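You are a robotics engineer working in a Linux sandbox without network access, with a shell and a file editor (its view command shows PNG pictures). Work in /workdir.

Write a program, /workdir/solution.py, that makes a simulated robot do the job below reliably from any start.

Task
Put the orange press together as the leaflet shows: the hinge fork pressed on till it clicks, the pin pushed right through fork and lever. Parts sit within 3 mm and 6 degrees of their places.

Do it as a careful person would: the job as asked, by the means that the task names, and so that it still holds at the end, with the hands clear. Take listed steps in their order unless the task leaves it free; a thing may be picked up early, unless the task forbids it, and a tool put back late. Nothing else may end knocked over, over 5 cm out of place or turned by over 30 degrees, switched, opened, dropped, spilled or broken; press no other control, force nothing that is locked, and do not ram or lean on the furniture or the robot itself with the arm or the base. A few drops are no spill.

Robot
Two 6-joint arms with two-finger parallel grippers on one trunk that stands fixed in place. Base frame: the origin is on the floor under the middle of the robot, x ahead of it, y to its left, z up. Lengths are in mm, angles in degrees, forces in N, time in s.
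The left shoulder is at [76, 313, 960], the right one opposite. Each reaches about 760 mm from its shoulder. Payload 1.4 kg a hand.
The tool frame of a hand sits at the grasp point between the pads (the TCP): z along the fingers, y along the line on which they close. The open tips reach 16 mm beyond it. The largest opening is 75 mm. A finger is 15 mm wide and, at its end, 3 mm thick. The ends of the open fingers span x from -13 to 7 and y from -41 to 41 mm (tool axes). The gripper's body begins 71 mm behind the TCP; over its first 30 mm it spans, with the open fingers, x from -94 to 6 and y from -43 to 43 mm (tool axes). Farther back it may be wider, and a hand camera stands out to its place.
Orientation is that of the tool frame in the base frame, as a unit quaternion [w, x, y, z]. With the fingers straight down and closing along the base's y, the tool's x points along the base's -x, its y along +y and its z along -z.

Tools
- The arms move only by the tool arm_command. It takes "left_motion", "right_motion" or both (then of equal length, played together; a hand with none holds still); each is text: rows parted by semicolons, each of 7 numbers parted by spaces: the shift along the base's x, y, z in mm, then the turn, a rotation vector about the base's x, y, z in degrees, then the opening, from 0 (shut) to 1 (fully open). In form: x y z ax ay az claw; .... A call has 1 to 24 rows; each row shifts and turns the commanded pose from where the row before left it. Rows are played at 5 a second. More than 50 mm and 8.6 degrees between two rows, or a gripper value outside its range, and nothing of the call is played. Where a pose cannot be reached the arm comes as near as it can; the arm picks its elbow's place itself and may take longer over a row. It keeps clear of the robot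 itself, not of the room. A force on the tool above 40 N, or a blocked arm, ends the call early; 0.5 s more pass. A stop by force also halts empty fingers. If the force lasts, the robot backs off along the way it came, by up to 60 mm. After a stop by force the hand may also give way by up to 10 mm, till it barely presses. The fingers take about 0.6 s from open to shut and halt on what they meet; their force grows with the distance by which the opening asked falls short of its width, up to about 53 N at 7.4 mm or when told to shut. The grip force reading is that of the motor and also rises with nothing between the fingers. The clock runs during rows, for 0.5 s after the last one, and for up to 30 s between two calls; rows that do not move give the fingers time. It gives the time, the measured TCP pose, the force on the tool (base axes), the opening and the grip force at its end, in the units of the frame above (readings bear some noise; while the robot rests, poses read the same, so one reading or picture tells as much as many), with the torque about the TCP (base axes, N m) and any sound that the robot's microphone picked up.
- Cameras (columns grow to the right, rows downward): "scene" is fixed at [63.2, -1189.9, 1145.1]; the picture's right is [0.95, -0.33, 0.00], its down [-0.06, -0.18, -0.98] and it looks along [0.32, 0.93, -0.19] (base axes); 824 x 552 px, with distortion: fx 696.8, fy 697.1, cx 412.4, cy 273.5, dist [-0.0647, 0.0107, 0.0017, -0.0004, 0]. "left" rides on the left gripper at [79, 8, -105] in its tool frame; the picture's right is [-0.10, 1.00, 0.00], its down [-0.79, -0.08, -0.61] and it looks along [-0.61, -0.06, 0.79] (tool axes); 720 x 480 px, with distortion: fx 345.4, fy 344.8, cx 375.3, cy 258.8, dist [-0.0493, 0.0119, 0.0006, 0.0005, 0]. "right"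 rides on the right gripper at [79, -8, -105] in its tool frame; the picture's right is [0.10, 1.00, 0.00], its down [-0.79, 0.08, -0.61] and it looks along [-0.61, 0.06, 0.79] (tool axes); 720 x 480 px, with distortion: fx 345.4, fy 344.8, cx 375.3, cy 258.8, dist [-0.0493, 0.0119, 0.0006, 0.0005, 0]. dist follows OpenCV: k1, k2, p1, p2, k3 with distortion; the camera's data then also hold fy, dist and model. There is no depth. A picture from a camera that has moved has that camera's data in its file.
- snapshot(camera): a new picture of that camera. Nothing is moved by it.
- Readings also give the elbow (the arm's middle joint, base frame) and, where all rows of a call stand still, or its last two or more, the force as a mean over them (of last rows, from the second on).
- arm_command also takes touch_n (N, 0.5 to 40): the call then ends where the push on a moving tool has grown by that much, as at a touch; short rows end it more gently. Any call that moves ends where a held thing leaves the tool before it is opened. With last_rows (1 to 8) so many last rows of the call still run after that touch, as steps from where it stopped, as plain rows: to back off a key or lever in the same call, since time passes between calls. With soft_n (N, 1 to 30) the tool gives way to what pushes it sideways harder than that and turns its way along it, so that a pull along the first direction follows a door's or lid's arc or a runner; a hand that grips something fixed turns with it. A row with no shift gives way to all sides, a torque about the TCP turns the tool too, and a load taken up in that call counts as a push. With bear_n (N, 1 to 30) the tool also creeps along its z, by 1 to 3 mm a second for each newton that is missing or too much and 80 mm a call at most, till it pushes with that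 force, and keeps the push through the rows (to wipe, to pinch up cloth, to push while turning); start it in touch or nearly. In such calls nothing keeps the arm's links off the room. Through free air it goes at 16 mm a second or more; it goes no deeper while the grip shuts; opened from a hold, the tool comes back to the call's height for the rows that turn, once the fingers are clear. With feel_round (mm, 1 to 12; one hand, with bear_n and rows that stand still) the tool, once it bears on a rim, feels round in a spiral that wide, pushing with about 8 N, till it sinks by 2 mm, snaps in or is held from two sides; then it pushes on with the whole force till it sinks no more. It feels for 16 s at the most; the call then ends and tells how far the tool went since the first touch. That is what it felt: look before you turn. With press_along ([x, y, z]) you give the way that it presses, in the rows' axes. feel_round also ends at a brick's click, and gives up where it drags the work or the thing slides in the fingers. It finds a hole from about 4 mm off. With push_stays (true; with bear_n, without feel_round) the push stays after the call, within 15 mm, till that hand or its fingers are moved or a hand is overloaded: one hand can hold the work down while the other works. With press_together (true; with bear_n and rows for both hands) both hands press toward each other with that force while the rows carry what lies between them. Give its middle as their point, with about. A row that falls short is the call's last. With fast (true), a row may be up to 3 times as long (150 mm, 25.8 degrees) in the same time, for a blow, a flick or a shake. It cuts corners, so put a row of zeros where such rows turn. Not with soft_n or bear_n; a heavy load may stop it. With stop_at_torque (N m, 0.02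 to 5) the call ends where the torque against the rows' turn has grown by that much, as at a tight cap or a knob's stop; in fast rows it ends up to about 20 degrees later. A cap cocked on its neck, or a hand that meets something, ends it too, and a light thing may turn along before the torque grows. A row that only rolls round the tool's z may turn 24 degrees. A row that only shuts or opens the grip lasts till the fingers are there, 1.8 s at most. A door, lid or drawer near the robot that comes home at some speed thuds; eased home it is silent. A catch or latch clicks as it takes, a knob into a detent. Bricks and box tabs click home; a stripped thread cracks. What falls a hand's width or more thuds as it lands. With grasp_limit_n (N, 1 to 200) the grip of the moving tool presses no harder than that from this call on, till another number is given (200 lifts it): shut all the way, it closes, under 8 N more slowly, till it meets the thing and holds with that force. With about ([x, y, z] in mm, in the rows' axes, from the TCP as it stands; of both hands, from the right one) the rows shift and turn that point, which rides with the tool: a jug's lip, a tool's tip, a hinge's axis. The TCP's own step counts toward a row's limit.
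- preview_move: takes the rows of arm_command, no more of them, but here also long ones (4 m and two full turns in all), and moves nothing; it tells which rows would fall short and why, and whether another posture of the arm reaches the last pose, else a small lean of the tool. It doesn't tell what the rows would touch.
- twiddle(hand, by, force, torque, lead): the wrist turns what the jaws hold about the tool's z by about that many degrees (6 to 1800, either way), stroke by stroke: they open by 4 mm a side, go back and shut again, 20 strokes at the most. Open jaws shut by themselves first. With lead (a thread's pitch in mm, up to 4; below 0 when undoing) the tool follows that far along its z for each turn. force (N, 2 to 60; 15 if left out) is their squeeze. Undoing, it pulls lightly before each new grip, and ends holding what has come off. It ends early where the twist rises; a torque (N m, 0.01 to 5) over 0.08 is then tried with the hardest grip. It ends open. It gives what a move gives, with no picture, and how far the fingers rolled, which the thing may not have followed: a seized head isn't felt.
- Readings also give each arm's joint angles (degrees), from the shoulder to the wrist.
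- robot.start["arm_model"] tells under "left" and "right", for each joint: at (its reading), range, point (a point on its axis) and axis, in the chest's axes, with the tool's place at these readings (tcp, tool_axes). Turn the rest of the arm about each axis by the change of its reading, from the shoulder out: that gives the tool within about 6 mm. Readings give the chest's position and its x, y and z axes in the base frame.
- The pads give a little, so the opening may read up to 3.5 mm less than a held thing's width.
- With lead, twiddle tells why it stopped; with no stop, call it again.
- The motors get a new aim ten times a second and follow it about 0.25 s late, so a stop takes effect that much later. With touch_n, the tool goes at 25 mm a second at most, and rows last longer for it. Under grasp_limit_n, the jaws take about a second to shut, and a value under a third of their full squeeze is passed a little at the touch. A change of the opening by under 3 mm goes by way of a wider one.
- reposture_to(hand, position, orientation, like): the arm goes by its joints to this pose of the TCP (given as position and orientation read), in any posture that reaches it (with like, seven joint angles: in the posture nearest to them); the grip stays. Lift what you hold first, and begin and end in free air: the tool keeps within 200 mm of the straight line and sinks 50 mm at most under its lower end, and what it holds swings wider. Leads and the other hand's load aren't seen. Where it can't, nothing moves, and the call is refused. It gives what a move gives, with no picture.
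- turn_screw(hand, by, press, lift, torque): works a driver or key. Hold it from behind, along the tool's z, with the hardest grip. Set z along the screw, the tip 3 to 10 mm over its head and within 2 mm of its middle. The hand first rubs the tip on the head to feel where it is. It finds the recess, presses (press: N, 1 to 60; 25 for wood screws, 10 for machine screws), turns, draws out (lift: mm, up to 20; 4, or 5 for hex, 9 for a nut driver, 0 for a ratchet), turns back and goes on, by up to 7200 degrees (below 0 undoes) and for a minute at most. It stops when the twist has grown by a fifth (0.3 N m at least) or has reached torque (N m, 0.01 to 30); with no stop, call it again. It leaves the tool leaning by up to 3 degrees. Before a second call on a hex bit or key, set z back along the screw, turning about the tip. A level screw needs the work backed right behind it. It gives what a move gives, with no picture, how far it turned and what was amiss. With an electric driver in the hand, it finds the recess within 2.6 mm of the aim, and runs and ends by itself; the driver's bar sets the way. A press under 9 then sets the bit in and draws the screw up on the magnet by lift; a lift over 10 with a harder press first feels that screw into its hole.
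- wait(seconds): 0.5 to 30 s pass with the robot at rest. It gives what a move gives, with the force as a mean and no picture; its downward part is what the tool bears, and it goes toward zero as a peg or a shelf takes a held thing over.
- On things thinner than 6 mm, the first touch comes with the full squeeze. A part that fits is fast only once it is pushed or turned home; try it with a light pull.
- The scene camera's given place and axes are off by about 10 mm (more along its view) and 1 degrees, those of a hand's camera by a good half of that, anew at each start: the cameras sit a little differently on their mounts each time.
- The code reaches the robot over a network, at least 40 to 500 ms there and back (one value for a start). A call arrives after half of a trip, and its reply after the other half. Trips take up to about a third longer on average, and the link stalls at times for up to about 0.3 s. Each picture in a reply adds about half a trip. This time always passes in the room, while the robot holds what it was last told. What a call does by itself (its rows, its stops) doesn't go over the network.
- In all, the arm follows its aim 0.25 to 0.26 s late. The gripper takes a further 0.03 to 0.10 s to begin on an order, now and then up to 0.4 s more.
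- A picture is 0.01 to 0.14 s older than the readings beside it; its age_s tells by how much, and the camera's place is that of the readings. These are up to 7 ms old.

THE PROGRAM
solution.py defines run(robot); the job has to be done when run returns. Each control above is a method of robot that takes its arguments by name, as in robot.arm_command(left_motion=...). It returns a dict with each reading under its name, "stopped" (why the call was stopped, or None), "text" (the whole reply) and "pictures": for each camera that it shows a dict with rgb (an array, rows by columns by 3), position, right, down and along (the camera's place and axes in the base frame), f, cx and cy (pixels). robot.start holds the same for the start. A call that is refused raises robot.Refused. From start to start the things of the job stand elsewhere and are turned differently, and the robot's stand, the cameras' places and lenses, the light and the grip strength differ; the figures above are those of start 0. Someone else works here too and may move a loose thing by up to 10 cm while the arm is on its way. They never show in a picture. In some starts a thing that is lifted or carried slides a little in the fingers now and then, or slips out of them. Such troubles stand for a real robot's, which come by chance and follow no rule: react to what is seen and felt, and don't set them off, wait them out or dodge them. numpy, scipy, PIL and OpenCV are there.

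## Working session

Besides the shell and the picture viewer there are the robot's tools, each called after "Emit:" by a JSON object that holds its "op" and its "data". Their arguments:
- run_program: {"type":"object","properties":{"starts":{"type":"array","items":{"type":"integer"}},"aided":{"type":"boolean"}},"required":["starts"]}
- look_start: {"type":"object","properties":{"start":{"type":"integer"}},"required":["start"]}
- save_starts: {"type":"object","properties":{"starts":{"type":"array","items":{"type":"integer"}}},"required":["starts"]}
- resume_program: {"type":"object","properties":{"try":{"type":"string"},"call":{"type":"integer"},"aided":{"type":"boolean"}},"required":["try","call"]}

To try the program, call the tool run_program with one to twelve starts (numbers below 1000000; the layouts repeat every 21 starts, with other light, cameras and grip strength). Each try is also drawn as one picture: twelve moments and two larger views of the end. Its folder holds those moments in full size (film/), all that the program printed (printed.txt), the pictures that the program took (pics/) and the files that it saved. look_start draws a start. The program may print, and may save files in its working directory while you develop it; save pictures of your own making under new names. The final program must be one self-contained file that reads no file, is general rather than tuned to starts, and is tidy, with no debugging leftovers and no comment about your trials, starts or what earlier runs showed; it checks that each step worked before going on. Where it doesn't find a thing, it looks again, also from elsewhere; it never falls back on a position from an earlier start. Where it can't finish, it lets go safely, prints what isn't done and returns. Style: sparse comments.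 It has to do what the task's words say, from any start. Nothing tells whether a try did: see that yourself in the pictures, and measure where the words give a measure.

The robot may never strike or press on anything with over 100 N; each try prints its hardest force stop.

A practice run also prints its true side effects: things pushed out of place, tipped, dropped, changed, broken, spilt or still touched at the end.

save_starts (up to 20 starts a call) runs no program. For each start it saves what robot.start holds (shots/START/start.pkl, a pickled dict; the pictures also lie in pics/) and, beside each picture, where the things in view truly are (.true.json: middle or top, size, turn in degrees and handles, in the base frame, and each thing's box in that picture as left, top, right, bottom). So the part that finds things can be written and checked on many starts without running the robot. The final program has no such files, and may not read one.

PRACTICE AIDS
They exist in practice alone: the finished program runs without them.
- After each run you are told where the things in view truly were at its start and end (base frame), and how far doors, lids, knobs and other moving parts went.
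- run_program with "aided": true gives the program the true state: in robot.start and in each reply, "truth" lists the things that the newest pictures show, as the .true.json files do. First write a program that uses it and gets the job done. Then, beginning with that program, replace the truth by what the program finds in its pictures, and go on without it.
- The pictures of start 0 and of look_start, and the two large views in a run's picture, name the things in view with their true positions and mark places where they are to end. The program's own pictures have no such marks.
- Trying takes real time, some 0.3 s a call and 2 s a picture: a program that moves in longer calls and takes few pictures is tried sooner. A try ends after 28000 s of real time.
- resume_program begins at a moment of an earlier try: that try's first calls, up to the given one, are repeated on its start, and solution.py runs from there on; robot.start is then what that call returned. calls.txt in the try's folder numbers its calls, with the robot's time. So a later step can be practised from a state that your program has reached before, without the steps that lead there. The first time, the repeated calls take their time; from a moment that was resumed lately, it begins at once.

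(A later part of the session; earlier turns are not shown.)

```bash
cd /workdir/dev && cat src/j_job.py
```

```text
# ---------------------------------------------------------------- the job

HOVER = 10.


class Unsure(Exception):
    pass


class Job(Bench):
    def __init__(self, robot):
        super().__init__(robot)
        self.pushed = set()

    def post_observer(self, name, leg):
        """Puts the free hand's camera where it sees the joint across the holding hand's line of sight."""
        arm, part, axis, goal = leg.arm, self.kit[name], self.axis(name), self.goal(name)
        eye, focus = self.other(arm), apply(goal, part.mouth) - axis * part.travel
        blind = focus - (arm.tool @ arm.mount)[:3, 3]
        tight = part.tight @ goal[:3, :3].T
        blind = unit(blind @ tight.T @ tight)
        q, cameras = viewpoints(eye, focus - 15 * Z, 170, 330, 2500, self.rng.integers(1 << 30))
        ray = focus - cameras[:, :3, 3]
        score = 2 * norm(cross(unit(ray), blind), axis=1) - 2 * np.abs(unit(ray)[:, 2] + .4) - norm(ray, axis=1) / 250 - .1 * norm(q - eye.q, axis=1)
        seat = goal @ inv(arm.hold)
        way = [nudge(arm.tool, gap(arm.tool, seat) * t) for t in np.linspace(0, 1, 5)] + [backed(seat, leg.way_out, 55)]
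        swept = [arm.skin(k) for k in arm.joints(np.array(way))]
        space = Space(eye, np.vstack([self.obstacles(), *swept]), floor=TABLE + 40)
        hand = [Body(arm.fingers, arm.tool)]
        picks = [k for k in np.argsort(-score)[:150] if space.clearance(q[k:k + 1], eye.width)[0] > 20][:20]
        for k in sorted(picks, key=lambda k: -score[k] - 2 * clarity(eye.imagine(cameras[k]), focus, 40, hand, False))[:4]:
            if self.move(eye, q[k]):
                return [arm, eye]
        return [arm]

    def measure(self, name, arms, far=False):
        """Fits a part and the press in fresh views; the first arm may hold the part. Returns the part's support."""
        body, built, arm = self.parts[name], self.built(), arms[0]
        views = [a.look() for a in arms]
        poses, hand = [v.T for v in views], Body(arm.fingers, arm.tool)
        others = self.bodies() + [hand]
        for view in views if far else ():
            self.align(view)
        hand.T = views[0].T @ inv(arm.mount)
        if arm.load is body:
            body.T = hand.T @ arm.hold
        ties = [Tie(v, 2, .5, T=T) for v, T in zip(views, poses)] + [Tie(b, .6, .6) for b in built[1:]]
        ties += [self.in_hand(views[0], .6) if arm.load is body else steady(body, .5)]
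        outlines, _ = fit([(v, b) for v in views for b in built + [body]], ties, others, (8, 5, 3, 2, 2))
        for view in views:
            if support([o for o in outlines if o.view is view]) > .4:
                view.arm.trust(view)
        if arm.load is body:
            arm.hold = inv(arm.tool) @ body.T
        log('measure', ' '.join('%.2f/%d' % (o.support(), len(o.P)) for o in outlines), *[gap(T, v.T)[:3] for v, T in zip(views, poses)]); shot('measure', outlines, body)  # dev
        return support([o for o in outlines if o.body is body])

    def track(self, name, arms, far=False):
        """The offset of the held part from its seat, as seen now."""
        if self.measure(name, arms, far) < .5:
            self.feel(arms[0])
            if self.measure(name, arms, True) < .35:
                raise Unsure
        return self.offset(name)

    def short(self, name, arm, distance):
        """The tool pose that holds a part so far short of its seat."""
        return shifted(self.goal(name), -self.axis(name) * distance) @ inv(arm.hold)

    def poise(self, name, arms, aim):
        """Holds the mouth of a part just short of the seat's, off to the side by aim. Returns how far it has to go."""
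        arm, part, R = arms[0], self.kit[name], self.goal(name)[:3, :3]
        weights = (.75 * part.tight.T @ part.tight + .25 * np.eye(3)) @ R.T
        for _ in range(3):
            T = shifted(self.short(name, arm, part.travel + 3), R @ aim)
            miss = arm.settle(T, .55, 14, R @ part.way, apply(arm.hold, part.mouth), weights)
            along, aside, tilt = self.track(name, arms)
            log('poised %.1f' % miss, '%.1f' % (along - part.travel), aside, '%.1f' % tilt)  # dev
            if norm(weights @ R @ (aside + aim)) < .8:
                break
        return along - part.travel

    def push(self, name, arm, T, force, rub=0.):
        """Leans on the work from the tool pose T with a force in the press's axes.
        With rub, the part goes round once and wobbles, so that a chamfer may catch or a jam come loose."""
        part, goal = self.kit[name], self.goal(name)
        R, entrance = goal[:3, :3], goal @ shift(part.mouth - part.way * part.travel)
        loop = rub * circle(1, 12)[np.arange(14 if rub else 1) % 12]
        sides = loop[:, :len(part.tight)] @ part.tight
        turns = np.radians(.6 * cross(part.way, sides) + np.outer(.8 * rub * np.sin(np.arange(len(loop))), part.way))
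        poses = [entrance @ pose(rotv(turn), side) @ inv(entrance) @ T for side, turn in zip(sides, turns)]
        return arm.press(np.array(poses), apply(arm.hold, part.mouth), (force + .6 * sides) @ R.T)

    def enter(self, name, leg, arms):
        """Starts the held part on its way into the seat, trying round the place where it seems to be."""
        arm, part = arms[0], self.kit[name]
        for attempt, sidestep in enumerate((0, 1.1, -1.1, 0, -2.2, 2.2, 0, 1.1, -1.1)):
            if attempt in (3, 6):
                arms[:] = self.post_observer(name, leg)
            # The soft arm skids on what it misses, so it aims where the skid leads across the opening.
            mouth, q = apply(arm.hold, part.mouth), arm.q
            yielded = apply(arm.tools(q + arm.give(q, mouth, self.axis(name)))[0], mouth) - apply(arm.tool, mouth)
            yielded = yielded @ self.goal(name)[:3, :3]
            skid = part.tight.T @ part.tight @ yielded / (yielded @ part.way)
            across = cross(part.way, unit(skid)) if len(part.tight) > 1 else part.tight[0]
            aim = unit(skid) * min(1.6 * norm(skid), 1.3) + sidestep * across - 1.5 * part.stop
            log('skid', skid, aim)  # dev
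            if self.feel_in(name, arms, aim):
                return
        raise Unsure

    def feel_in(self, name, arms, aim):
        arm, part, axis = arms[0], self.kit[name], self.axis(name)
        ahead, poised = self.poise(name, arms, aim), arm.tool
        arm.steer(shifted(arm.aimed, axis * (ahead + 5)), 2)
        log('touch', '%.1f' % (self.offset(name)[0] - part.travel), self.offset(name)[1], arm.force)  # dev
        for rub in (0, .8, 1.5, 2.2, 3):
            self.push(name, arm, shifted(poised, axis * (gap(poised, arm.tool)[:3] @ axis + 1)), 2.2 * part.way, rub)
            along, aside, _ = self.offset(name)
            log('rub', rub, '%.1f' % (along - part.travel), aside, arm.force)  # dev
            if along < part.travel - 5 or norm(part.tight @ aside) > 5:
                break
        along, aside, tilt = self.track(name, arms)
        log('entered', rub, '%.1f' % (along - part.travel), aside, '%.1f' % tilt, arm.force)  # dev
        return along < part.travel - 4

    def slide_in(self, name, arm):
        """Moves an entered part on for as long as it goes freely, keeping it off its side stop."""
        part, before, along = self.kit[name], np.inf, self.offset(name)[0]
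        while 3 < along < before - 4:
            T = self.short(name, arm, max(along - part.stride, -1))
            self.push(name, arm, shifted(T, self.goal(name)[:3, :3] @ part.stop * -1.5), 0 * Z)
            before, along = along, self.offset(name)[0]
            log('slid %.1f' % along, self.offset(name)[1], arm.force)  # dev
        return along

    def push_home(self, name, leg, arms):
        """Pushes a part on, harder and with a rub where it sticks, until it is in its seat; the fork has to click."""
        arm, part, along, before = arms[0], self.kit[name], self.offset(name)[0], np.inf
        for k, share_of_force in enumerate((.2, .35, .5, .65, .8, 1, 1)):
            before = self.slide_in(name, arm) if along < before - 1.5 else along
            force = share_of_force * (part.push if before < 3 else norm(part.push) * part.way)
            rub = min(1 + k / 2, 3) * (before > 3 or k > 1)
            if self.push(name, arm, self.short(name, arm, max(before - 2, -1)), force, rub) == 'out of reach':
                arms[:] = self.post_observer(name, leg)
            along, aside, tilt = self.track(name, arms, True)
            log('home', k, rub, '%.1f' % along, aside, '%.1f' % tilt, arm.force, arm.heard)  # dev
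            if before < 3 and along < 1.4 and aside @ part.stop < .8 and (name != 'fork' or 'snap' in arm.heard):
                break
        if along < (1.5 if name == 'fork' else 3):
            self.pushed.add(name)
        elif along > max(part.travel - 14, 5):
            if name == 'pin':
                self.pushed.discard('lever')
                self.seated.remove('lever')
            raise Unsure

    def fit_on(self, name, leg):
        arm, part, body = leg.arm, self.kit[name], self.parts[name]
        engaged, hover = self.engaged(name), part.travel + HOVER
        arm.hold, arm.heard = arm.hold @ part.twin(body.T if engaged else leg.target, self.goal(name)), ''
        body.T = arm.tool @ arm.hold
        if not engaged and not self.carry(arm, self.short(name, arm, hover) @ arm.hold):
            return False
        arms = self.post_observer(name, leg)
        mark('hover_' + name, (self, leg, arms))  # dev
        try:
            self.track(name, arms, True)
            if not engaged:
                self.enter(name, leg, arms)
            self.push_home(name, leg, arms)
        except Unsure:
            log('UNSURE')  # dev
            arm.steer(shifted(arm.tool, -self.axis(name) * max(hover + 15 - self.offset(name)[0], 10)))
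            return False
        self.let_go(arm, leg.grasp.width + 14, leg.way_out)
        body.rest = None
        if self.measure(name, arms, True) < .4 or not self.in_seat(name):
            self.lose(name)
        return True

    def in_seat(self, name, slack=1.):
        along, aside, tilt = self.offset(name)
        log('seat?', name, '%.1f' % along, aside, '%.1f' % tilt)  # dev
        return max(abs(along) / 2.2, norm(aside) / 2.5, tilt / 4.5) < slack and (name in self.pushed or name not in ('fork', 'lever'))

    def advance(self, name):
        """One carry of a part toward its seat."""
        part, body, goal, engaged = self.kit[name], self.parts[name], self.goal(name), self.engaged(name)
        goals = [goal @ inv(part.twin(body.T, goal))] if engaged else [goal @ S for S in part.alike]
        leg = plan_leg(self.arms, part, body.T, goals, self.axis(name), iter(()) if engaged else self.spots(name),
                       self.obstacles(body), self.bodies(body), lambda arm: self.handicap(name, arm))
        if leg is None:
            return self.balk(name, 'cannot be reached')
        log('leg', name, leg.arm.side, 'hops', leg.hops, 'cost %.1f' % leg.cost, 'grasp', leg.grasp.T[:3, 3], leg.grasp.T[:3, 1], leg.grasp.T[:3, 2], leg.way_in, leg.way_out)  # dev
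        arm = leg.arm
        self.park(self.other(arm))
        if not self.take(name, leg):
            return
        if not engaged:
            arm.steer(backed(arm.aimed, leg.way_in, 45), 8)
        if not ((engaged or self.feel(arm)) and (self.fit_on if leg.final else self.set_down)(name, leg)):
            self.put_back(name, leg)

    def inspect(self):
        """Looks the press over from both sides, and strikes off the parts that are not in their seats."""
        middle, built = apply(self.base.T, (-50, 0, 110)), self.built()
        views = [self.look_at(arm, middle, 100, 230, 330, ignore=built, steep=.4) for arm in self.arms]
        views = [view for view in views if view is not None]
        for view in views:
            self.align(view)
        ties = [Tie(v, 2, .5) for v in views] + [Tie(b, 2, 2) for b in built[1:]]
        outlines, _ = fit([(v, b) for v in views for b in built], ties, self.bodies(), (8, 5, 3, 2, 2))
        shot('inspect', outlines)  # dev
        for name in self.seated[:]:
            own = [o for o in outlines if o.body is self.parts[name]]
            log('inspect', name, '%.2f' % support(own), sum(len(o.P) for o in own))  # dev
            if CARRIERS.get(name) in self.missing() or sum(len(o.P) for o in own) > 40 and support(own) < .3:
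                self.seated.remove(name)
                self.lose(name)
            elif not self.in_seat(name, 1.2):
                self.seated.remove(name)

    def work(self):
        if self.base is None:
            self.survey()
        rounds = dict.fromkeys(self.kit, 0)
        while self.missing():
            name = self.missing()[0]
            mark('plan_' + name, self)  # dev
            rounds[name] += 1
            if rounds[name] > 24:
                raise Stuck(f'the {name} could not be fitted')
            while name not in self.parts:
                self.seek(name)
            if self.in_seat(name):
                self.seated.append(name)
                if name in ('fork', 'lever', 'pin'):
                    self.inspect()
                continue
            try:
                self.advance(name)
            except Dropped:
                log('DROPPED', name, apply(self.parts[name].T, self.parts[name].shape.middle))  # dev
                self.lose(name)

    def leave(self):
        """Sets down what is still held, and takes the hands away."""
        for arm in self.arms:
            for name in [name for name, body in self.parts.items() if body is arm.load]:
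                with suppress(Dropped):
                    self.put_away(name, arm)
        for arm in self.arms:
            self.park(arm)


def run(robot):
    job = Job(robot)
    try:
        job.work()
    except (Stuck, robot.Refused) as trouble:
        print(f"Not done: {', '.join(job.missing())} ({trouble}).")
    finally:
        job.leave()
```

```bash
cd /workdir/dev && cat src/a_geo.py src/b_mesh.py src/c_kit.py
```

```text
"""Assembles the orange press: sleeve, ring bracket, funnel, strainer, fork, lever, pin."""
from contextlib import suppress
from functools import cached_property, lru_cache
from itertools import chain

import cv2
import numpy as np
from scipy.optimize import least_squares
from scipy.spatial import cKDTree
from scipy.spatial.transform import Rotation

X, Y, Z = np.eye(3)
norm, inv = np.linalg.norm, np.linalg.inv


# ---------------------------------------------------------------- geometry

def rotv(v):
    return cv2.Rodrigues(np.array(v, float))[0]


def logr(R):
    return Rotation.from_matrix(R).as_rotvec()


def rot(axis, degrees):
    return rotv(axis * np.radians(degrees))


def pose(R=np.eye(3), p=(0, 0, 0)):
    T = np.eye(4)
    T[:3, :3], T[:3, 3] = R, p
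    return T


def rigid(M):
    """The rotation nearest to M."""
    U, _, Vt = np.linalg.svd(M)
    return U @ Vt


def shift(*p):
    return pose(p=p[0] if len(p) == 1 else p)


def shifted(T, d):
    return shift(d) @ T


def apply(T, points):
    return np.asarray(points, float) @ T[:3, :3].T + T[:3, 3]


def nudge(T, d):
    """T shifted by d[:3] and turned about its own origin by d[3:], in outer axes."""
    return pose(rotv(d[3:]) @ T[:3, :3], T[:3, 3] + d[:3])


def gap(A, B):
    """The nudge that takes A to B."""
    return np.r_[B[:3, 3] - A[:3, 3], logr(B[:3, :3] @ A[:3, :3].T)]


def apart(A, B):
    d = gap(A, B)
    return norm(d[:3]), np.degrees(norm(d[3:]))


def unit(v):
    return v / np.maximum(norm(v, axis=-1, keepdims=True), 1e-9)


def cross(a, b):
    return a[..., [1, 2, 0]] * b[..., [2, 0, 1]] - a[..., [2, 0, 1]] * b[..., [1, 2, 0]]


def dot(a, b):
    return (a * b).sum(-1)


def turned(v, axis, angle):
    c, s = np.cos(angle)[..., None], np.sin(angle)[..., None]
    return v * c + cross(axis, v) * s + axis * dot(axis, v)[..., None] * (1 - c)


def angle_about(axis, u, v):
    return np.arctan2(dot(axis, cross(u, v)), dot(u, v) - dot(axis, u) * dot(axis, v))


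def heading(T):
    return np.degrees(np.arctan2(T[1, 0] - T[0, 1], T[0, 0] + T[1, 1]))


def skew(v):
    return np.array([[0, -v[2], v[1]], [v[2], 0, -v[0]], [-v[1], v[0], 0]])


def aim(yaw, tilt=0, roll=0):
    """Fingers down, leaning by tilt toward the heading yaw, then rolled."""
    return rot(Z, yaw) @ rot(Y, -tilt) @ np.diag([-1., 1., -1.]) @ rot(Z, roll)


# ---------------------------------------------------------------- meshes

OTHER, ORANGE, BLACK, GOLD, GREY, STEEL = range(6)
PAINTED = (ORANGE, BLACK, GOLD, GREY)


def loft(rings, colour, bevel=0., hollow=False):
    """A closed surface through rings of points: capped, or joined end to end if hollow."""
    rings = np.array(rings, float)
    k, n = rings.shape[:2]
    i, j = [g.ravel() for g in np.mgrid[:k - 1 + hollow, :n]]
    a, b, c, d = i * n + j, i * n + (j + 1) % n, (i + 1) % k * n + (j + 1) % n, (i + 1) % k * n + j
    faces = [np.c_[a, b, c], np.c_[a, c, d]]
    if not hollow:
        j = np.arange(1, n - 1)
        faces += [np.c_[0 * j, j + 1, j], np.c_[0 * j, j, j + 1] + (k - 1) * n]
    V, F = rings.reshape(-1, 3), np.vstack(faces)
    return V, F if np.linalg.det(V[F]).sum() > 0 else F[:, ::-1], colour, bevel


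def level(outline, z):
    return np.c_[outline, np.full(len(outline), z)]


def circle(r, n=40, x=0., y=0.):
    a = np.arange(n) * 2 * np.pi / n
    return np.c_[x + r * np.cos(a), y + r * np.sin(a)]


def rect(x0, x1, y0, y1):
    return np.array([[x0, y0], [x1, y0], [x1, y1], [x0, y1]], float)


def square(side):
    return rect(-side / 2, side / 2, -side / 2, side / 2)


def rounded(corners, radii, n=6):
    out = []
    for a, b, c, r in zip(np.roll(corners, 1, 0), corners, np.roll(corners, -1, 0), radii):
        u, v = unit(b - a), unit(c - b)
        m, k = np.array([u[1], -u[0]]), np.array([v[1], -v[0]])
        t = np.arctan2(m[1], m[0]) + np.linspace(0, np.arccos(u @ v), n)
        out.append(b - r * (m + k) / (1 + m @ k) + r * np.c_[np.cos(t), np.sin(t)])
    return np.vstack(out)


def prism(outline, z0, z1, colour, bevel=0., hole=None):
    rings = [level(outline, z0), level(outline, z1)]
    if hole is not None:
        rings += [level(hole, z1), level(hole, z0)]
    return loft(rings, colour, bevel, hole is not None)


def lathe(profile, colour, n=40, x=0., bevel=0., hollow=False):
    return loft([level(circle(r, n, x), z) for r, z in profile], colour, bevel, hollow)


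def moved(piece, T):
    return (apply(T, piece[0]), piece[1][:, ::int(np.sign(np.linalg.det(T)))], *piece[2:])


class Shape:
    def __init__(self, *pieces):
        first = np.cumsum([0] + [len(p[0]) for p in pieces])
        self.V = np.vstack([p[0] for p in pieces])
        self.F = np.vstack([p[1] + o for p, o in zip(pieces, first)])
        self.colour, bevel = [np.concatenate([np.full(len(p[1]), p[k]) for p in pieces]) for k in (2, 3)]
        a, b, c = self.V[self.F].transpose(1, 0, 2)
        self.area = norm(cross(b - a, c - a), axis=1) / 2
        self.N = unit(cross(b - a, c - a))
        self.level = dot(self.N, a)
        ends = np.stack([self.F, np.roll(self.F, -1, 1)], -1).reshape(-1, 2)
        pairs = np.argsort(ends.min(1) * len(self.V) + ends.max(1), kind='stable').reshape(-1, 2)
        bend = dot(self.N[pairs[:, 0] // 3], self.N[pairs[:, 1] // 3])
        pairs, bend = pairs[bend < .9999], bend[bend < .9999]
        self.E, self.sides = ends[pairs[:, 0]], pairs // 3
        self.along = unit(self.V[self.E[:, 1]] - self.V[self.E[:, 0]])
        self.convex = dot(cross(*self.N[self.sides].transpose(1, 0, 2)), self.along) > 0
        self.crease = bend < .75
        self.bevel = bevel[self.sides[:, 0]] * (self.crease & self.convex)
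        self.middle = (self.V.min(0) + self.V.max(0)) / 2
        self.radius = norm(self.V - self.middle, axis=1).max()

    @lru_cache(maxsize=None)
    def cloud(self, step):
        """Surface points about step apart."""
        rng = np.random.default_rng(0)
        n = int(8 * self.area.sum() / step ** 2)
        tri = self.V[self.F[rng.choice(len(self.F), n, p=self.area / self.area.sum())]]
        P = np.vstack([self.V, (tri * rng.dirichlet([1, 1, 1], n)[..., None]).sum(1)])
        P = P[np.argsort(-norm(P - self.middle, axis=1))]
        return P[np.unique(np.floor(P / step), axis=0, return_index=True)[1]]


# ---------------------------------------------------------------- the kit and the hand
# Every part's frame has the axes of the finished press: x from ring to column, z up.

ALONG_Y = pose(np.array([[1., 0, 0], [0, 0, -1], [0, 1, 0]]))
RING_X = -79.4
EYE_Z = 44
HOLE_Z = 41.2
FORK_Z = 127


def base_shape():
    plate = rounded(np.array([[-155., -65], [29.9, -49.9], [29.9, 49.9], [-155, 65]]), (29.6, 20, 20, 29.6))
    column = [level(square(side), z) for side, z in ((17.9, 15), (17.9, 142.9), (14.7, 145))]
    return Shape(prism(plate, 3.2, 15, ORANGE, 2.2), loft(column, STEEL, .3))


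@lru_cache(maxsize=None)
def leaflet_shape():
    return Shape(moved(prism(rect(-210, 210, 0, 2), 0, 306, GREY), pose(rot(X, -30))))


def sleeve_shape():
    return Shape(prism(rounded(square(26.6), [3.1] * 4, 4), 0, 74, BLACK, .3, rounded(square(18.9), [.2] * 4, 4)))


def ring_shape():
    return Shape(prism(square(29.4), 0, 34.5, ORANGE, .7, square(18.1)),
                 prism(circle(47.5, 48, RING_X), .6, 10.4, ORANGE, .1, circle(39.6, 48, RING_X)),
                 prism(rect(RING_X + 41.5, -14, -10.8, 10.8), .6, 10.4, ORANGE))


def funnel_shape():
    profile = [(9, 0), (9, 4.4), (38.7, 22.2), (38.7, 34.3), (46.8, 34.3), (46.8, 62.1), (44.2, 62.1), (44.2, 37.3),
               (36.4, 37.3), (36.4, 22.5), (6.2, 5), (6.2, 0)]
    return Shape(lathe(profile, STEEL, 48, hollow=True))


def strainer_shape():
    cone = [(19.5, 19.1), (19.4, 28), (16.3, 37), (9.2, 45.5), (.5, 50.5)]
    return Shape(prism(circle(43, 48), 0, 19.1, STEEL, .3), lathe(cone, STEEL, 20))


def fork_shape():
    a = np.radians(np.arange(0, 181, 15))
    cheek = np.r_[np.c_[14.9 * np.cos(a), HOLE_Z + 14.9 * np.sin(a)], [[-14.9, 24], [0, 24], [14.9, 24]]]
    hole = np.roll(circle(4.2, 16, 0, HOLE_Z), 2, 0)
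    return Shape(prism(square(29.3), 0, 24.9, ORANGE, 1), prism(rect(16.8, 20.8, -14.9, 14.9), 12.6, 44.2, ORANGE, 1),
                 *[moved(prism(cheek, y, y + 6.25, ORANGE, .3, hole), ALONG_Y) for y in (8.75, -15)])


BAR = shift(0, 0, EYE_Z) @ pose(rot(Y, 2.6))


def lever_shape():
    dome = [(35.6, 0), (34.8, 13), (29.9, 26), (24.6, 36.2), (13.7, 46.2), (13.7, 48)]
    lengthwise = BAR @ pose(rot(Y, 90))
    return Shape(moved(prism(circle(16.5, 24, 0, EYE_Z), -7.9, 7.9, ORANGE, .3, circle(4.3, 24, 0, EYE_Z)), ALONG_Y),
                 moved(loft([level(rect(-14.4, 1.4, -8, 8), x) for x in np.linspace(-129, -8, 5)], ORANGE, .3), lengthwise),
                 moved(prism(circle(11.7, 24, -5.9), -196.8, -127.7, BLACK, 2.4), lengthwise),
                 lathe(dome, ORANGE, 32, -79.1))


def pin_shape():
    lay = pose(rot(X, -90))
    return Shape(moved(prism(circle(10.4, 6), -22, 0, GOLD, .3), lay),
                 moved(lathe([(3.85, 0), (3.85, 34.8), (2.9, 35.8)], STEEL, 20), lay))


def blade(z, outer):
    z, outer = [16, -10.7, -25] + z, [3, 7.6, 13.5] + outer
    back, inner = [-5.5, -28.5, -42.4, -75, -92], [0, .6, 2, 3.2, 6.4]
    return loft([level(rect(b, 7.1, i, o), h) for h, b, i, o in zip(z, back, inner, outer)], BLACK, .5)


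@lru_cache(maxsize=None)
def hand_shape(side, width):
    """The fingers at an opening, in the tool frame. The two hands mirror each other."""
    mirror, out = np.diag([1., -1, 1, 1]), shift(0, width / 2, 0)
    pieces = [moved(blade([-49, -63.3], [23.5, 23.6]), out), moved(blade([-53.2, -61.4], [25.3, 25.2]), mirror @ out),
              moved(prism(rect(-35, 6.2, -35.1, 24.3), -69.3, -62.3, BLACK, .5), out),
              prism(rect(-94, 3, -43, 43), -100, -72, OTHER), prism(rect(-40, -10, -43, 43), -72, -66, OTHER),
              lathe([(30, -190), (30, -100)], OTHER, 10, -44)]
    return Shape(*[moved(p, mirror) if side == 'right' else p for p in pieces])


@lru_cache(maxsize=None)
def hand_spheres(side, width):
    skin = hand_shape(side, width).cloud(7)
    skin = skin[skin[:, 2] > -70]
    skin = skin[(skin[:, 2] > -15) | (np.arange(len(skin)) % 3 == 0)]
    y = 8 if side == 'left' else -8
    balls = [(x, y, -87, 21) for x in (-78, -44, -10) for y in (-28, 0, 28)]
    balls += [(-44, 0, z, 40) for z in (-112, -135, -160)] + [(x, y, -112, 12) for x in (10, 30, 50)] + [(85, y, -112, 26)]
    balls = np.array(balls, float)
    return np.r_[skin, balls[:, :3]], np.r_[np.zeros(len(skin)), balls[:, 3]]


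class Grasp:
    """The tool frame T in a part's frame. Only a firm grasp may put the part in its seat.
    Where the hand takes it from another pose, entry, the closing fingers turn the part into line."""

    def __init__(self, T, width, spare, cost, firm, entry=None):
        self.T, self.width, self.open, self.cost, self.firm = T, width, min(width + spare, 75), cost, firm
        self.entry = T if entry is None else entry


def pinches(point, closing, width, past, most=180, step=10, toward=-Z, floor=None, spare=24, cost=0., firm=True):
    """Grasps that close on a point, at leans of up to most. The tips go past it by so much, or down to a floor."""
    grasps = []
    for lean in np.radians(np.arange(-most, min(most + 1, 180), step)):
        approach = turned(toward, closing, lean)
        if floor is not None:
            past = (point[2] - floor - 6.3 * abs(np.sin(lean))) / np.cos(lean)
        for c in (closing, -closing):
            R = np.c_[cross(c, approach), c, approach]
            grasps.append(Grasp(pose(R, point - R @ [1, 0, 16 - past]), width, spare, cost, firm))
    return grasps


def copies(grasps, poses):
    return [Grasp(T @ g.T, g.width, g.open - g.width, g.cost, g.firm, T @ g.entry) for T in poses for g in grasps]


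def askew(grasps, point, degrees):
    """The same grasps, taken with the hand turned either way about the upright through a point."""
    return [Grasp(g.T, g.width, g.open - g.width, g.cost, g.firm, pose(rot(Z, a), point) @ shift(-point) @ g.T)
            for g in grasps for a in (-degrees, degrees)]


def spins(axis, step, span=360):
    return [pose(rot(axis, a)) for a in range(0, span, step)]


def resting(shape, up):
    """The pose of a shape on a plane at height 0, with its direction up pointing up."""
    up = unit(np.array(up, float))
    R = rotv(unit(cross(up, Z) + 1e-6 * X) * np.arccos(up[2]))
    return pose(R, (0, 0, -(shape.V @ up).min()))


class Part:
    """A part comes to its seat along way, over the length travel, mouth first. It looks the same in the poses alike.
    blob is the colour, size and place of the patch by which it is spotted; ups are the ways it lies if it falls.
    It is a close fit in the directions tight, is free to turn about spin, and is pushed home with push at most.
    It goes in by steps no longer than stride."""

    def __init__(self, shape, weight, seat, travel, blob, grasps, ups, alike=(np.eye(4),), mouth=(0, 0, 0),
                 way=-Z, tight=(X, Y), spin=0 * X, push=-10 * Z, stride=22):
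        self.shape, self.weight, self.seat, self.travel = shape, weight, shift(seat), travel
        self.way, self.tight, self.spin, self.push, self.stride = way, np.array(tight), spin, push, stride
        self.stop = unit(push - way * (push @ way))
        self.colour, self.size, self.anchor = blob[0], blob[1], np.array(blob[2], float)
        self.holds, self.alike, self.round, self.mouth = grasps, alike, len(alike) > 12, np.array(mouth, float)
        self.rests = [resting(shape, up) for up in [Z, *ups]]

    @cached_property
    def grasps(self):
        tree = cKDTree(self.shape.cloud(3))
        spheres = [hand_spheres('left', round(g.open)) for g in self.holds]
        return [g for g, (centres, radii) in zip(self.holds, spheres)
                if (tree.query(apply(g.entry, centres - 4 * Z), distance_upper_bound=45)[0] - radii).min() > 2.5]

    def turns(self, rest):
        """How many headings look the same when it lies as rest."""
        return sum((rest @ S)[2, :3] @ rest[2, :3] > .999 for S in self.alike)

    def twin(self, T, like):
        """The change of the part's frame that brings the pose T nearest to like and leaves its looks."""
        M = inv(T) @ like
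        if self.round:
            return pose(rot(Z, heading(M)))
        return min(self.alike, key=lambda S: apart(S, M)[1])


BASE = Part(base_shape(), 0, (0, 0, 0), 0, (ORANGE, 130, (-62, 0, 15)), [], [])
BASE.rests = [np.eye(4)]


def make_kit():
    at = lambda *p: np.array(p, float)
    ends = [np.eye(4), pose(rot(X, 180), 74 * Z)]
    tube = pinches(at(0, 0, 64), Y, 26.5, 9, 120, cost=.4) + pinches(at(0, 0, 52), Y, 26.5, 9, 80)
    collar = pinches(at(0, 0, 18), Y, 30, 11) + pinches(at(0, 0, 26), X, 30, 9, 60, spare=20, cost=.5)
    band = (pinches(at(-43.5, 0, 5.3), X, 8, 2.5, step=30, cost=2, firm=False)
            + pinches(at(-43.5, 0, 5.5), Z, 9.6, 8, 60, 30, X, cost=3, firm=False))
    far = [g for g in pinches(at(-43.5, 0, 5.3), X, 8, 0, 50, 5, floor=.5, cost=2.5, firm=False) if g.T[2, 2] > -.8]
    band, far = [copies(g, [pose(rot(Z, a), RING_X * X) for a in range(-120, 121, step)]) for g, step in ((band, 30), (far, 15))]
    rim = pinches(at(45.4, 0, 54), X, 3, 10, 70, spare=22)
    spout = pinches(at(0, 0, 2), X, 18, 2, 60, 30, Z, cost=3, firm=False)
    cone = pinches(at(0, 0, 27), X, 38, 0, 50, floor=20, spare=18)
    edge = pinches(at(33, 0, 9.5), Z, 19, 6, 60, 30, -X, spare=20, cost=2, firm=False)
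    cheeks = (pinches(at(0, 0, 29), Y, 30, 12) + pinches(at(0, 0, 15), Y, 30, 10, cost=.8)
              + pinches(at(3, 0, 21), X, 35.5, 10, cost=.8))
    bar = [g for x in (-60, -85, -110) for g in pinches(at(x, 0, 6.5), Y, 16, 8, 60, cost=abs(x + 85) / 50)]
    handle = copies(pinches(at(-142, 0, 0), Y, 23, 9, 45, 15, cost=2), spins(X, 15))
    head = pinches(at(0, -13.5, 0), X, 20.5, 0, 50, floor=-8.5)
    shaft = pinches(at(0, 16, 0), X, 7.7, 0, 50, floor=-8.5, cost=3, firm=False)
    shaft += askew(pinches(at(0, 21, 0), X, 7.7, 0, 40, floor=-8.5, spare=34, cost=4, firm=False), at(0, 21, 0), 40)
    flats = pinches(at(0, -11, 0), Z, 18, 8, 180, 20, X, cost=2)
    return {
        'sleeve': Part(sleeve_shape(), 0.3, (0, 0, 16), 129, (BLACK, 30, (0, 0, 40)),
                       copies(copies(tube, spins(Z, 90, 180)), ends), [X], [S @ E for E in ends for S in spins(Z, 90)]),
        'ring': Part(ring_shape(), 0.8, (0, 0, 89.7), 55.3, (ORANGE, 32, (0, 0, 20)), collar + band + far,
                     [(.21, 0, -.98), (-.36, .93, 0), (-.36, -.93, 0)]),
        'funnel': Part(funnel_shape(), 0.9, (RING_X, 0, 66.1), 35, (GREY, 85, (0, 0, 50)),
                       copies(rim, spins(Z, 20)) + copies(spout, spins(Z, 30, 180)), [(.6, 0, .8), X, -Z], spins(Z, 20),
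                       mouth=(0, 0, 22)),
        'strainer': Part(strainer_shape(), 0.6, (RING_X, 0, 103.2), 25, (GREY, 85, (0, 0, 20)),
                         copies(cone, spins(Z, 20, 180)) + copies(edge, spins(Z, 20)), [(.59, 0, -.81), X], spins(Z, 20)),
        'fork': Part(fork_shape(), 0.4, (0, 0, FORK_Z), 145 - FORK_Z, (ORANGE, 34, (0, 0, 25)), cheeks,
                     [Y, -Y, X, -X, (-.58, 0, -.81), (-.9, 0, .43)], push=-20 * Z),
        'lever': Part(lever_shape(), 2, (0, 0, FORK_Z + HOLE_Z - EYE_Z), 31.4, (ORANGE, 65, (-79, 0, 25)),
                      copies(bar, [BAR]) + copies(handle, [BAR @ shift(0, 0, 5.9)]),
                      [(-.02, .85, -.53), (-.02, -.85, -.53), (-.06, 0, -1)], mouth=(0, 0, EYE_Z - 12),
                      tight=[Y], push=6 * X - 2 * Z),
        'pin': Part(pin_shape(), 0.2, (0, -15, FORK_Z + HOLE_Z), 36, (GOLD, 22, (0, -11, 0)),
                    copies(head + shaft, spins(Y, 60)) + copies(flats, spins(Y, 60, 180)), [Y], spins(Y, 60), (0, 36, 0),
                    way=Y, tight=(X, Z), spin=Y, push=7 * Y, stride=9),
    }
```

```bash
cd /workdir/dev && cat src/d_vision.py
```

```text
# ---------------------------------------------------------------- pictures

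def ramp(x, low, high):
    return np.clip((x - low) / (high - low), 0, 1)


def sample(image, uv, border=cv2.BORDER_REPLICATE):
    return cv2.remap(image, uv.astype(np.float32), None, cv2.INTER_LINEAR, borderMode=border).astype(np.float32)


def packed(shares):
    return (np.clip(shares, 0, 1) * 255).astype(np.uint8)


def share(image, uv, border=cv2.BORDER_REPLICATE):
    return sample(image, uv, border) / 255


class Body:
    def __init__(self, shape, T, rest=np.eye(4), rims_only=False):
        self.shape, self.T, self.rest, self.rims_only = shape, T, rest, rims_only


STAND = Body(Shape(moved(loft([level(rect(60, 159, 805, 853), y) for y in np.linspace(-450, 450, 13)], OTHER), ALONG_Y)), np.eye(4))


class View:
    """A picture with the pose T of its camera and the fingers that stand in it."""

    def __init__(self, picture, T, white=np.ones(3), hand=None):
        self.picture, self.rgb, self.T, self.white, self.hand = picture, picture['rgb'], T, white, hand
        self.f = np.array([picture['f'], picture.get('fy', picture['f'])])
        self.c = np.array([picture['cx'], picture['cy']])
        self.dist = np.array(picture.get('dist', np.zeros(5)), float)
        self.size = np.array(self.rgb.shape[1::-1])

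    def pixel(self, P):
        """Pixels of points given in the camera's frame."""
        xy = np.clip(P[..., :2] / np.maximum(P[..., 2:], 1e-3), -2, 2)
        k1, k2, p1, p2 = self.dist[:4]
        x, y, r = xy[..., 0], xy[..., 1], dot(xy, xy)
        skewed = np.stack([2 * p1 * x * y + p2 * (r + 2 * x * x), p1 * (r + 2 * y * y) + 2 * p2 * x * y], -1)
        return (xy * (1 + k1 * r + k2 * r * r)[..., None] + skewed) * self.f + self.c

    def project(self, P):
        return self.pixel(apply(inv(self.T), P))

    def rays(self, uv):
        K = np.array([[self.f[0], 0, self.c[0]], [0, self.f[1], self.c[1]], [0, 0, 1]])
        xy = cv2.undistortPoints(np.array(uv, float).reshape(-1, 1, 2), K, self.dist)[:, 0]
        return np.c_[xy, np.ones(len(xy))]

    def onto(self, uv, z):
        d = self.rays(uv) @ self.T[:3, :3].T
        return self.T[:3, 3] + d * (z - self.T[2, 3]) / np.minimum(d[:, 2:], -1e-3)

    def inside(self, uv, margin=3):
        return ((uv >= margin) & (uv < self.size - 1 - margin)).all(-1)

    def occluders(self, bodies):
        return list(bodies) + ([Body(self.hand.shape, self.T @ self.hand.T), STAND] if self.hand else [])

    def cover(self, bodies, margin=2):
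        """The pixels that these bodies or the hand take up."""
        mask = np.zeros(self.rgb.shape[:2], np.uint8)
        for body in self.occluders(bodies):
            M, s = inv(self.T) @ body.T, body.shape
            V = apply(M, s.V)
            faces = s.F[(s.N @ inv(M)[:3, 3] > s.level) & (V[s.F, 2] > 5).all(1)]
            for corners in np.rint(self.pixel(V)).astype(np.int32)[faces]:
                cv2.fillConvexPoly(mask, corners, 255)
        return cv2.dilate(mask, np.ones((2 * margin + 1,) * 2, np.uint8))

    @cached_property
    def image(self):
        return cv2.GaussianBlur(np.ascontiguousarray(self.rgb, np.uint8), (0, 0), .6)

    @cached_property
    def classes(self):
        """For each pixel, how much it looks like each of the parts' colours."""
        r, g, b = np.moveaxis(self.image / self.white.astype(np.float32) + 2, -1, 0)
        bright = np.percentile(r[::8, ::8], 80)
        hue = (g - b) / np.maximum(r - b, 1)
        dark = ramp(r, .34 * bright, .24 * bright) * ramp(g / r, .46, .6)
        orange = ramp(g / r, .8, .66) * ramp(hue, .56, .44) * (1 - dark)
        gold = ramp(b / r, .56, .42) * ramp(hue, .48, .58)
        grey = ramp(b / r, .82, .95)
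        black = np.maximum(ramp(r, .62 * bright, .42 * bright) * ramp(b / r, .6, .8), dark)
        return packed(np.stack([orange, black, gold, grey], -1))

    @cached_property
    def masks(self):
        return cv2.split(self.classes)

    @cached_property
    def light(self):
        return packed(ramp(self.image[..., 0] / np.percentile(self.image[::8, ::8, 0], 80), .4, .55))

    @cached_property
    def wood(self):
        return np.minimum(self.light, 255 - np.maximum(self.masks[ORANGE - 1], self.masks[GREY - 1] * (self.image.max(2) < 245)))

    @cached_property
    def ridges(self):
        """Edge strength, from 0 to 1, across each of 8 directions."""
        image = np.sqrt(self.image + np.float32(8))
        gx, gy = cv2.Scharr(image, -1, 1, 0) / 32, cv2.Scharr(image, -1, 0, 1) / 32
        xx, xy, yy = dot(gx, gx), dot(gx, gy), dot(gy, gy)
        strength = np.sqrt(xx + yy)
        strength *= strength / (strength + .3) / (cv2.dilate(strength, np.ones((3, 3))) + 1e-3)
        angle = np.arctan2(2 * xy, xx - yy)
        layers = [packed(strength * np.maximum(np.cos(angle - k * np.pi / 4), 0) ** 2) for k in range(8)]
        return [cv2.GaussianBlur(cv2.dilate(layer, np.ones((3, 3))), (0, 0), 1.2) for layer in layers]


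def cast(view, bodies, rays):
    """Depth, body index and face of the first hit along rays in the camera's frame."""
    depth, who, face = np.full(len(rays), 1e6), np.full(len(rays), -1), np.zeros(len(rays), int)
    for k, body in enumerate(bodies):
        s, M = body.shape, inv(view.T) @ body.T
        c = apply(M, s.middle)
        near = np.flatnonzero(norm(cross(unit(rays), c), axis=1) < s.radius)
        front = np.flatnonzero(s.N @ inv(M)[:3, 3] - s.level > .01)
        if not len(near) or not len(front):
            continue
        tri = apply(M, s.V)[s.F[front]]
        if (tri[..., 2] > 1).all():
            xy, span = tri[..., :2] / tri[..., 2:], rays[near, :2]
            keep = ((xy.max(1) > span.min(0)) & (xy.min(1) < span.max(0))).all(1)
            tri, front = tri[keep], front[keep]
        if not len(front):
            continue
        planes = cross(tri[:, [1, 2, 0]], tri[:, [2, 0, 1]])
        planes = (planes / dot(planes[:, 0], tri[:, 0])[:, None, None]).transpose(1, 2, 0)
        a, b, c = rays[near].astype(np.float32) @ planes.astype(np.float32)
        closeness = (a + b + c) * (np.minimum(np.minimum(a, b), c) >= 0)
        best = closeness.argmax(1)
        d = 1 / np.maximum(closeness[np.arange(len(near)), best], 1e-6)
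        hit = d < depth[near] - 1e-2
        depth[near[hit]], who[near[hit]], face[near[hit]] = d[hit], k, front[best[hit]]
    return depth, who, face


class Outline:
    """Points on the edges of a body that a view can see, with the colours on both sides."""

    def __init__(self, view, body, others=(), step=3.5, most=400, margin=3):
        self.view, self.body = view, body
        s, M = body.shape, inv(view.T) @ body.T
        eye = inv(M)[:3, 3]
        facing = (s.N @ eye > s.level)[s.sides]
        rim = (facing[:, 0] != facing[:, 1]) & s.convex
        V = apply(M, s.V)
        e = np.flatnonzero((rim | facing.all(1) & s.crease) & (V[s.E][..., 2] > 20).all(1))
        length = norm(np.diff(view.pixel(V)[s.E[e]], axis=1)[:, 0], axis=1)
        at = np.arange(.5, length.sum(), max(step, length.sum() / most / 1.5))
        k = np.searchsorted(np.cumsum(length), at)
        e, t = e[k], ((np.cumsum(length)[k] - at) / length[k])[:, None]
        P = s.V[s.E[e, 0]] * t + s.V[s.E[e, 1]] * (1 - t)
        n1, n2 = s.N[s.sides[e]].transpose(1, 0, 2)
        out = unit(cross(s.along[e], P - eye))
        out *= np.sign(dot(out, n1 + n2))[:, None]
        round_off = np.where(rim[e, None], out, unit(n1 + n2)) - (n1 + n2) / np.maximum(1 + dot(n1, n2), .5)[:, None]
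        C = apply(M, P)
        keep = view.inside(view.pixel(C), margin)
        e, t, P, C, out, round_off = [a[keep] for a in (e, t, P, C, out, round_off)]
        aside = out @ M[:3, :3].T * (2.5 * C[:, 2:] / view.f[0])
        probes = np.vstack([C, C - aside, C + aside, C - 2.5 * aside, C + 2.5 * aside])
        bodies = [body] + [b for b in view.occluders(others) if b is not body]
        depth, who, face = [a.reshape(5, -1) for a in cast(view, bodies, probes / probes[:, 2:])]
        keep = (depth[0] > C[:, 2] - .7) & ~((who > 0) & (depth < C[:, 2] - 4))[1:].any(0)
        colour, normal = np.zeros(who.shape, int), np.zeros(who.shape + (3,))
        for k, b in enumerate(bodies):
            colour[who == k], normal[who == k] = b.shape.colour[face[who == k]], b.shape.N[face[who == k]] @ b.T[:3, :3].T
        alike = (colour[1] == colour[2]) & (dot(normal[1], normal[2]) > .93) & (np.abs(depth[1] - depth[2]) < 12)
        keep &= ~alike & (who[1] == 0) & (rim[e] | (who[2] == 0)) & (colour[1] != OTHER)
        if body.rims_only:
            keep &= who[2] != 0
        self.edge, self.t, self.rim = e[keep], t[keep], rim[e[keep]]
        self.P, self.out = (P + round_off * s.bevel[e, None])[keep], out[keep]
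        self.inner, self.outer = colour[1, keep], colour[2, keep]
        self.blur = (s.bevel[e] * view.f[0] / C[:, 2] * np.where(rim[e], .1, .6))[keep]

    def place(self):
        """Camera-frame points, their pixels, and the pixel directions across their edges."""
        M = inv(self.view.T) @ self.body.T
        C = apply(M, self.P)
        uv = self.view.pixel(C)
        along = unit(self.view.pixel(C + self.body.shape.along[self.edge] @ M[:3, :3].T * .1) - uv)
        across = along[:, ::-1] * [1, -1]
        return C, uv, across * np.sign(dot(across, self.view.pixel(C + self.out @ M[:3, :3].T * .1) - uv))[:, None]

    def rate(self, uv):
        """How well the picture bears out each row of pixel places for these points."""
        across, weight = self.place()[2], np.where(self.rim, 1., .5)
        sector = np.rint(np.arctan2(across[:, 1], across[:, 0]) * 8 / np.pi).astype(int) % 8
        looks = [(self.view.ridges[k], sector == k, 0, 1) for k in range(8)]
        for colour in set(self.inner) & set(PAINTED):
            mask, own = self.view.masks[colour - 1], self.inner == colour
            looks += [(mask, own, -3, .5), (mask, own & (self.outer != colour), 3, -.5)]
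        return sum((gain * share(image, uv[:, pick] + aside * across[pick], cv2.BORDER_CONSTANT) @ weight[pick]
                    for image, pick, aside, gain in looks if pick.any()), np.zeros(len(uv)))

    def match(self, reach):
        """Looks across each edge point for the picture's edge, up to reach pixels away."""
        _, uv, across = self.place()
        if not len(uv):
            self.target, self.across, self.weight = uv, across, np.zeros(0)
            return
        s = np.arange(-np.ceil(reach) - 3, np.ceil(reach) + 3.1, .5)
        line = uv[:, None] + across[:, None] * s[:, None]
        along = across[:, None, ::-1] * [1, -1]
        profile = sum(sample(self.view.image, line + along * k) for k in (-1.2, 0, 1.2)) / 3
        change = profile[:, 7:-5] - profile[:, 5:-7]
        slope = norm(change, axis=-1) + 1.5 * norm(change - dot(change, unit(profile[:, 6:-6]))[..., None] * unit(profile[:, 6:-6]), axis=-1)
        rows = np.arange(len(uv))
        classes = np.dstack([np.zeros(line.shape[:2]), share(self.view.classes, line)])
        own = classes[rows, :, np.minimum(self.inner, GREY)]
        painted = np.isin(self.inner, PAINTED)[:, None]
        agree = np.where(painted, .1 + own[:, 2:-10], 1) * np.where(painted & (self.inner != self.outer)[:, None], 1.3 - own[:, 10:-2], 1)
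        contrast = slope / (slope + 3 + .06 * norm(profile[:, 6:-6], axis=-1))
        s = s[6:-6]
        peak = np.zeros(slope.shape, bool)
        peak[:, 1:-1] = (slope[:, 1:-1] > slope[:, :-2]) & (slope[:, 1:-1] >= slope[:, 2:])
        k = np.clip((peak * contrast * agree * np.exp(-(s / reach) ** 2)).argmax(1), 1, len(s) - 2)
        a, b, c = slope[rows, k - 1], slope[rows, k], slope[rows, k + 1]
        offset = s[k] + .25 * np.clip((a - c) / np.minimum(a - 2 * b + c, -1e-6), -1, 1)
        self.target, self.across = uv + across * offset[:, None], across
        self.weight = peak[rows, k] * ramp(contrast[rows, k], .1, .55) * np.minimum(agree[rows, k], 1)

    def misses(self):
        return dot(self.view.pixel(apply(inv(self.view.T) @ self.body.T, self.P)) - self.target, self.across)

    def support(self, pick=slice(None)):
        """The share of the edge points that lie on edges in the picture."""
        return np.mean((self.weight * np.exp(-(self.misses() / (1.5 + self.blur)) ** 2))[pick]) if len(self.P) else 0.

    def slopes(self):
        """How the misses change with a nudge of the body and with one of the camera."""
        W = apply(self.body.T, self.P)
        C = apply(inv(self.view.T), W)
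        g = np.c_[self.across * self.view.f / C[:, 2:], -dot(self.across * self.view.f, C[:, :2]) / C[:, 2] ** 2]
        g = g @ self.view.T[:3, :3].T
        return np.c_[g, cross(W - self.body.T[:3, 3], g)], -np.c_[g, cross(W - self.view.T[:3, 3], g)]


class Tie:
    """A prior: the frame `at` of b lies at T in the frame `on` of a (or in the room), to within mm and degrees."""

    def __init__(self, b, mm, degrees, a=None, T=None, at=np.eye(4), on=np.eye(4)):
        self.a, self.b, self.at, self.on = a or Body(None, np.eye(4)), b, at, on
        self.T = inv(self.a.T @ on) @ b.T @ at if T is None else T
        self.W = np.diag(1 / np.r_[np.ones(3) * mm, np.ones(3) * np.radians(degrees)])

    def terms(self):
        A, B = self.a.T @ self.on, self.b.T @ self.at
        slopes = []
        for sign, owner in ((1, self.b), (-1, self.a)):
            lever = np.eye(6)
            lever[:3, 3:] = -skew(B[:3, 3] - owner.T[:3, 3])
            slopes.append((owner, sign * self.W @ np.kron(np.eye(2), A[:3, :3].T) @ lever))
        return self.W @ gap(self.T, inv(A) @ B), slopes


def fit(pairs, ties, others=(), reaches=(8, 5, 3, 2, 2)):
    """Moves the tied views and bodies until, in each pair, the body's edges lie on those in the picture."""
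    free = list({id(t.b): t.b for t in ties}.values())
    at = {id(v): slice(6 * k, 6 * k + 6) for k, v in enumerate(free)}
    for n, reach in enumerate(reaches):
        if n % 2 == 0 and (n == 0 or n < len(reaches) - 1):
            outlines = [Outline(v, b, others) for v, b in pairs]
        for o in outlines:
            o.match(reach)
        for _ in range(3):
            terms = [t.terms() for t in ties]
            for o in outlines:
                miss, scale = o.misses(), np.hypot(np.where(o.rim, 1., 1.5), o.blur)
                w = (np.sqrt(o.weight / (1 + (miss / ((.45 * reach - .4) * scale)) ** 2) ** 2) / scale / max(1, reach / 2))[:, None]
                terms.append((w[:, 0] * miss, list(zip((o.body, o.view), (w * J for J in o.slopes())))))
            H, g = 1e-9 * np.eye(6 * len(free)), np.zeros(6 * len(free))
            for miss, slopes in terms:
                slopes = [(at[id(v)], J) for v, J in slopes if id(v) in at]
                for i, A in slopes:
                    g[i] += A.T @ miss
                    for j, B in slopes:
                        H[i, j] += A.T @ B
            step = -np.linalg.solve(H, g)
            for v in free:
                v.T = nudge(v.T, step[at[id(v)]])
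    return outlines, inv(H)


def slide(outlines, reach, pull=.15):
    """The pixel shift that best lays the outlines of one view on its picture, and its score."""
    d = np.arange(-reach, reach + 1, 2.)
    shifts = np.stack(np.meshgrid(d, d), -1).reshape(-1, 2)
    score = sum(o.rate(o.place()[1] + shifts[:, None]) for o in outlines) * (1 - pull * norm(shifts, axis=1) / reach)
    return shifts[score.argmax()], score.max() / max(sum(len(o.P) for o in outlines), 30)


def roam(body, views, others, mm, degrees, seed=0):
    """Moves a body to the pose near its own that the views bear out best, by random trials that narrow down."""
    rng = np.random.default_rng(seed)
    for scale in (1, .5, .25):
        outlines = [Outline(v, body, others, step=5, most=70) for v in views]
        middle = apply(body.T, body.shape.middle)
        d = scale * rng.normal(size=(2500, 6)) * np.repeat([mm, np.radians(degrees)], 3) * rng.uniform(0, 1, (2500, 1)) ** .3
        R = Rotation.from_rotvec(d[:, 3:]).as_matrix()
        score = sum(o.rate(o.view.project((apply(body.T, o.P) - middle) @ R.transpose(0, 2, 1) + middle + d[:, None, :3]))
                    for o in outlines if len(o.P))
        k = np.argmax(score)
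        body.T = pose(R[k], middle + d[k, :3]) @ shift(-middle) @ body.T
    return body


def register(view, bodies, reach, others=(), spins=(0,), mm=15, degrees=4):
    """Moves the camera so that bodies of known place fall on their pictures. Returns outlines and covariance."""
    start, best = view.T, []
    for spin in spins:
        view.T = start @ pose(rot(Z, spin))
        outlines = [Outline(view, b, [*bodies, *others], step=5, most=120, margin=-reach / 2) for b in bodies]
        pixels, score = slide(outlines, reach)
        middle = view.project(apply(bodies[0].T, bodies[0].shape.middle))
        seen, meant = unit(view.rays([middle + pixels, middle]))
        best.append((score, view.T @ pose(rotv(cross(seen, meant)))))
    view.T = max(best, key=lambda b: b[0])[1]
    reaches = (12, 8, 6, 4, 3, 2, 2) if reach > 15 else (6, 4, 3, 2, 2)
    return fit([(view, b) for b in bodies], [Tie(view, mm, degrees, T=start)], [*bodies, *others], reaches)


def support(outlines, least=40):
    counts = [len(o.P) for o in outlines]
    return np.dot(counts, [o.support() for o in outlines]) / max(sum(counts), least)
```

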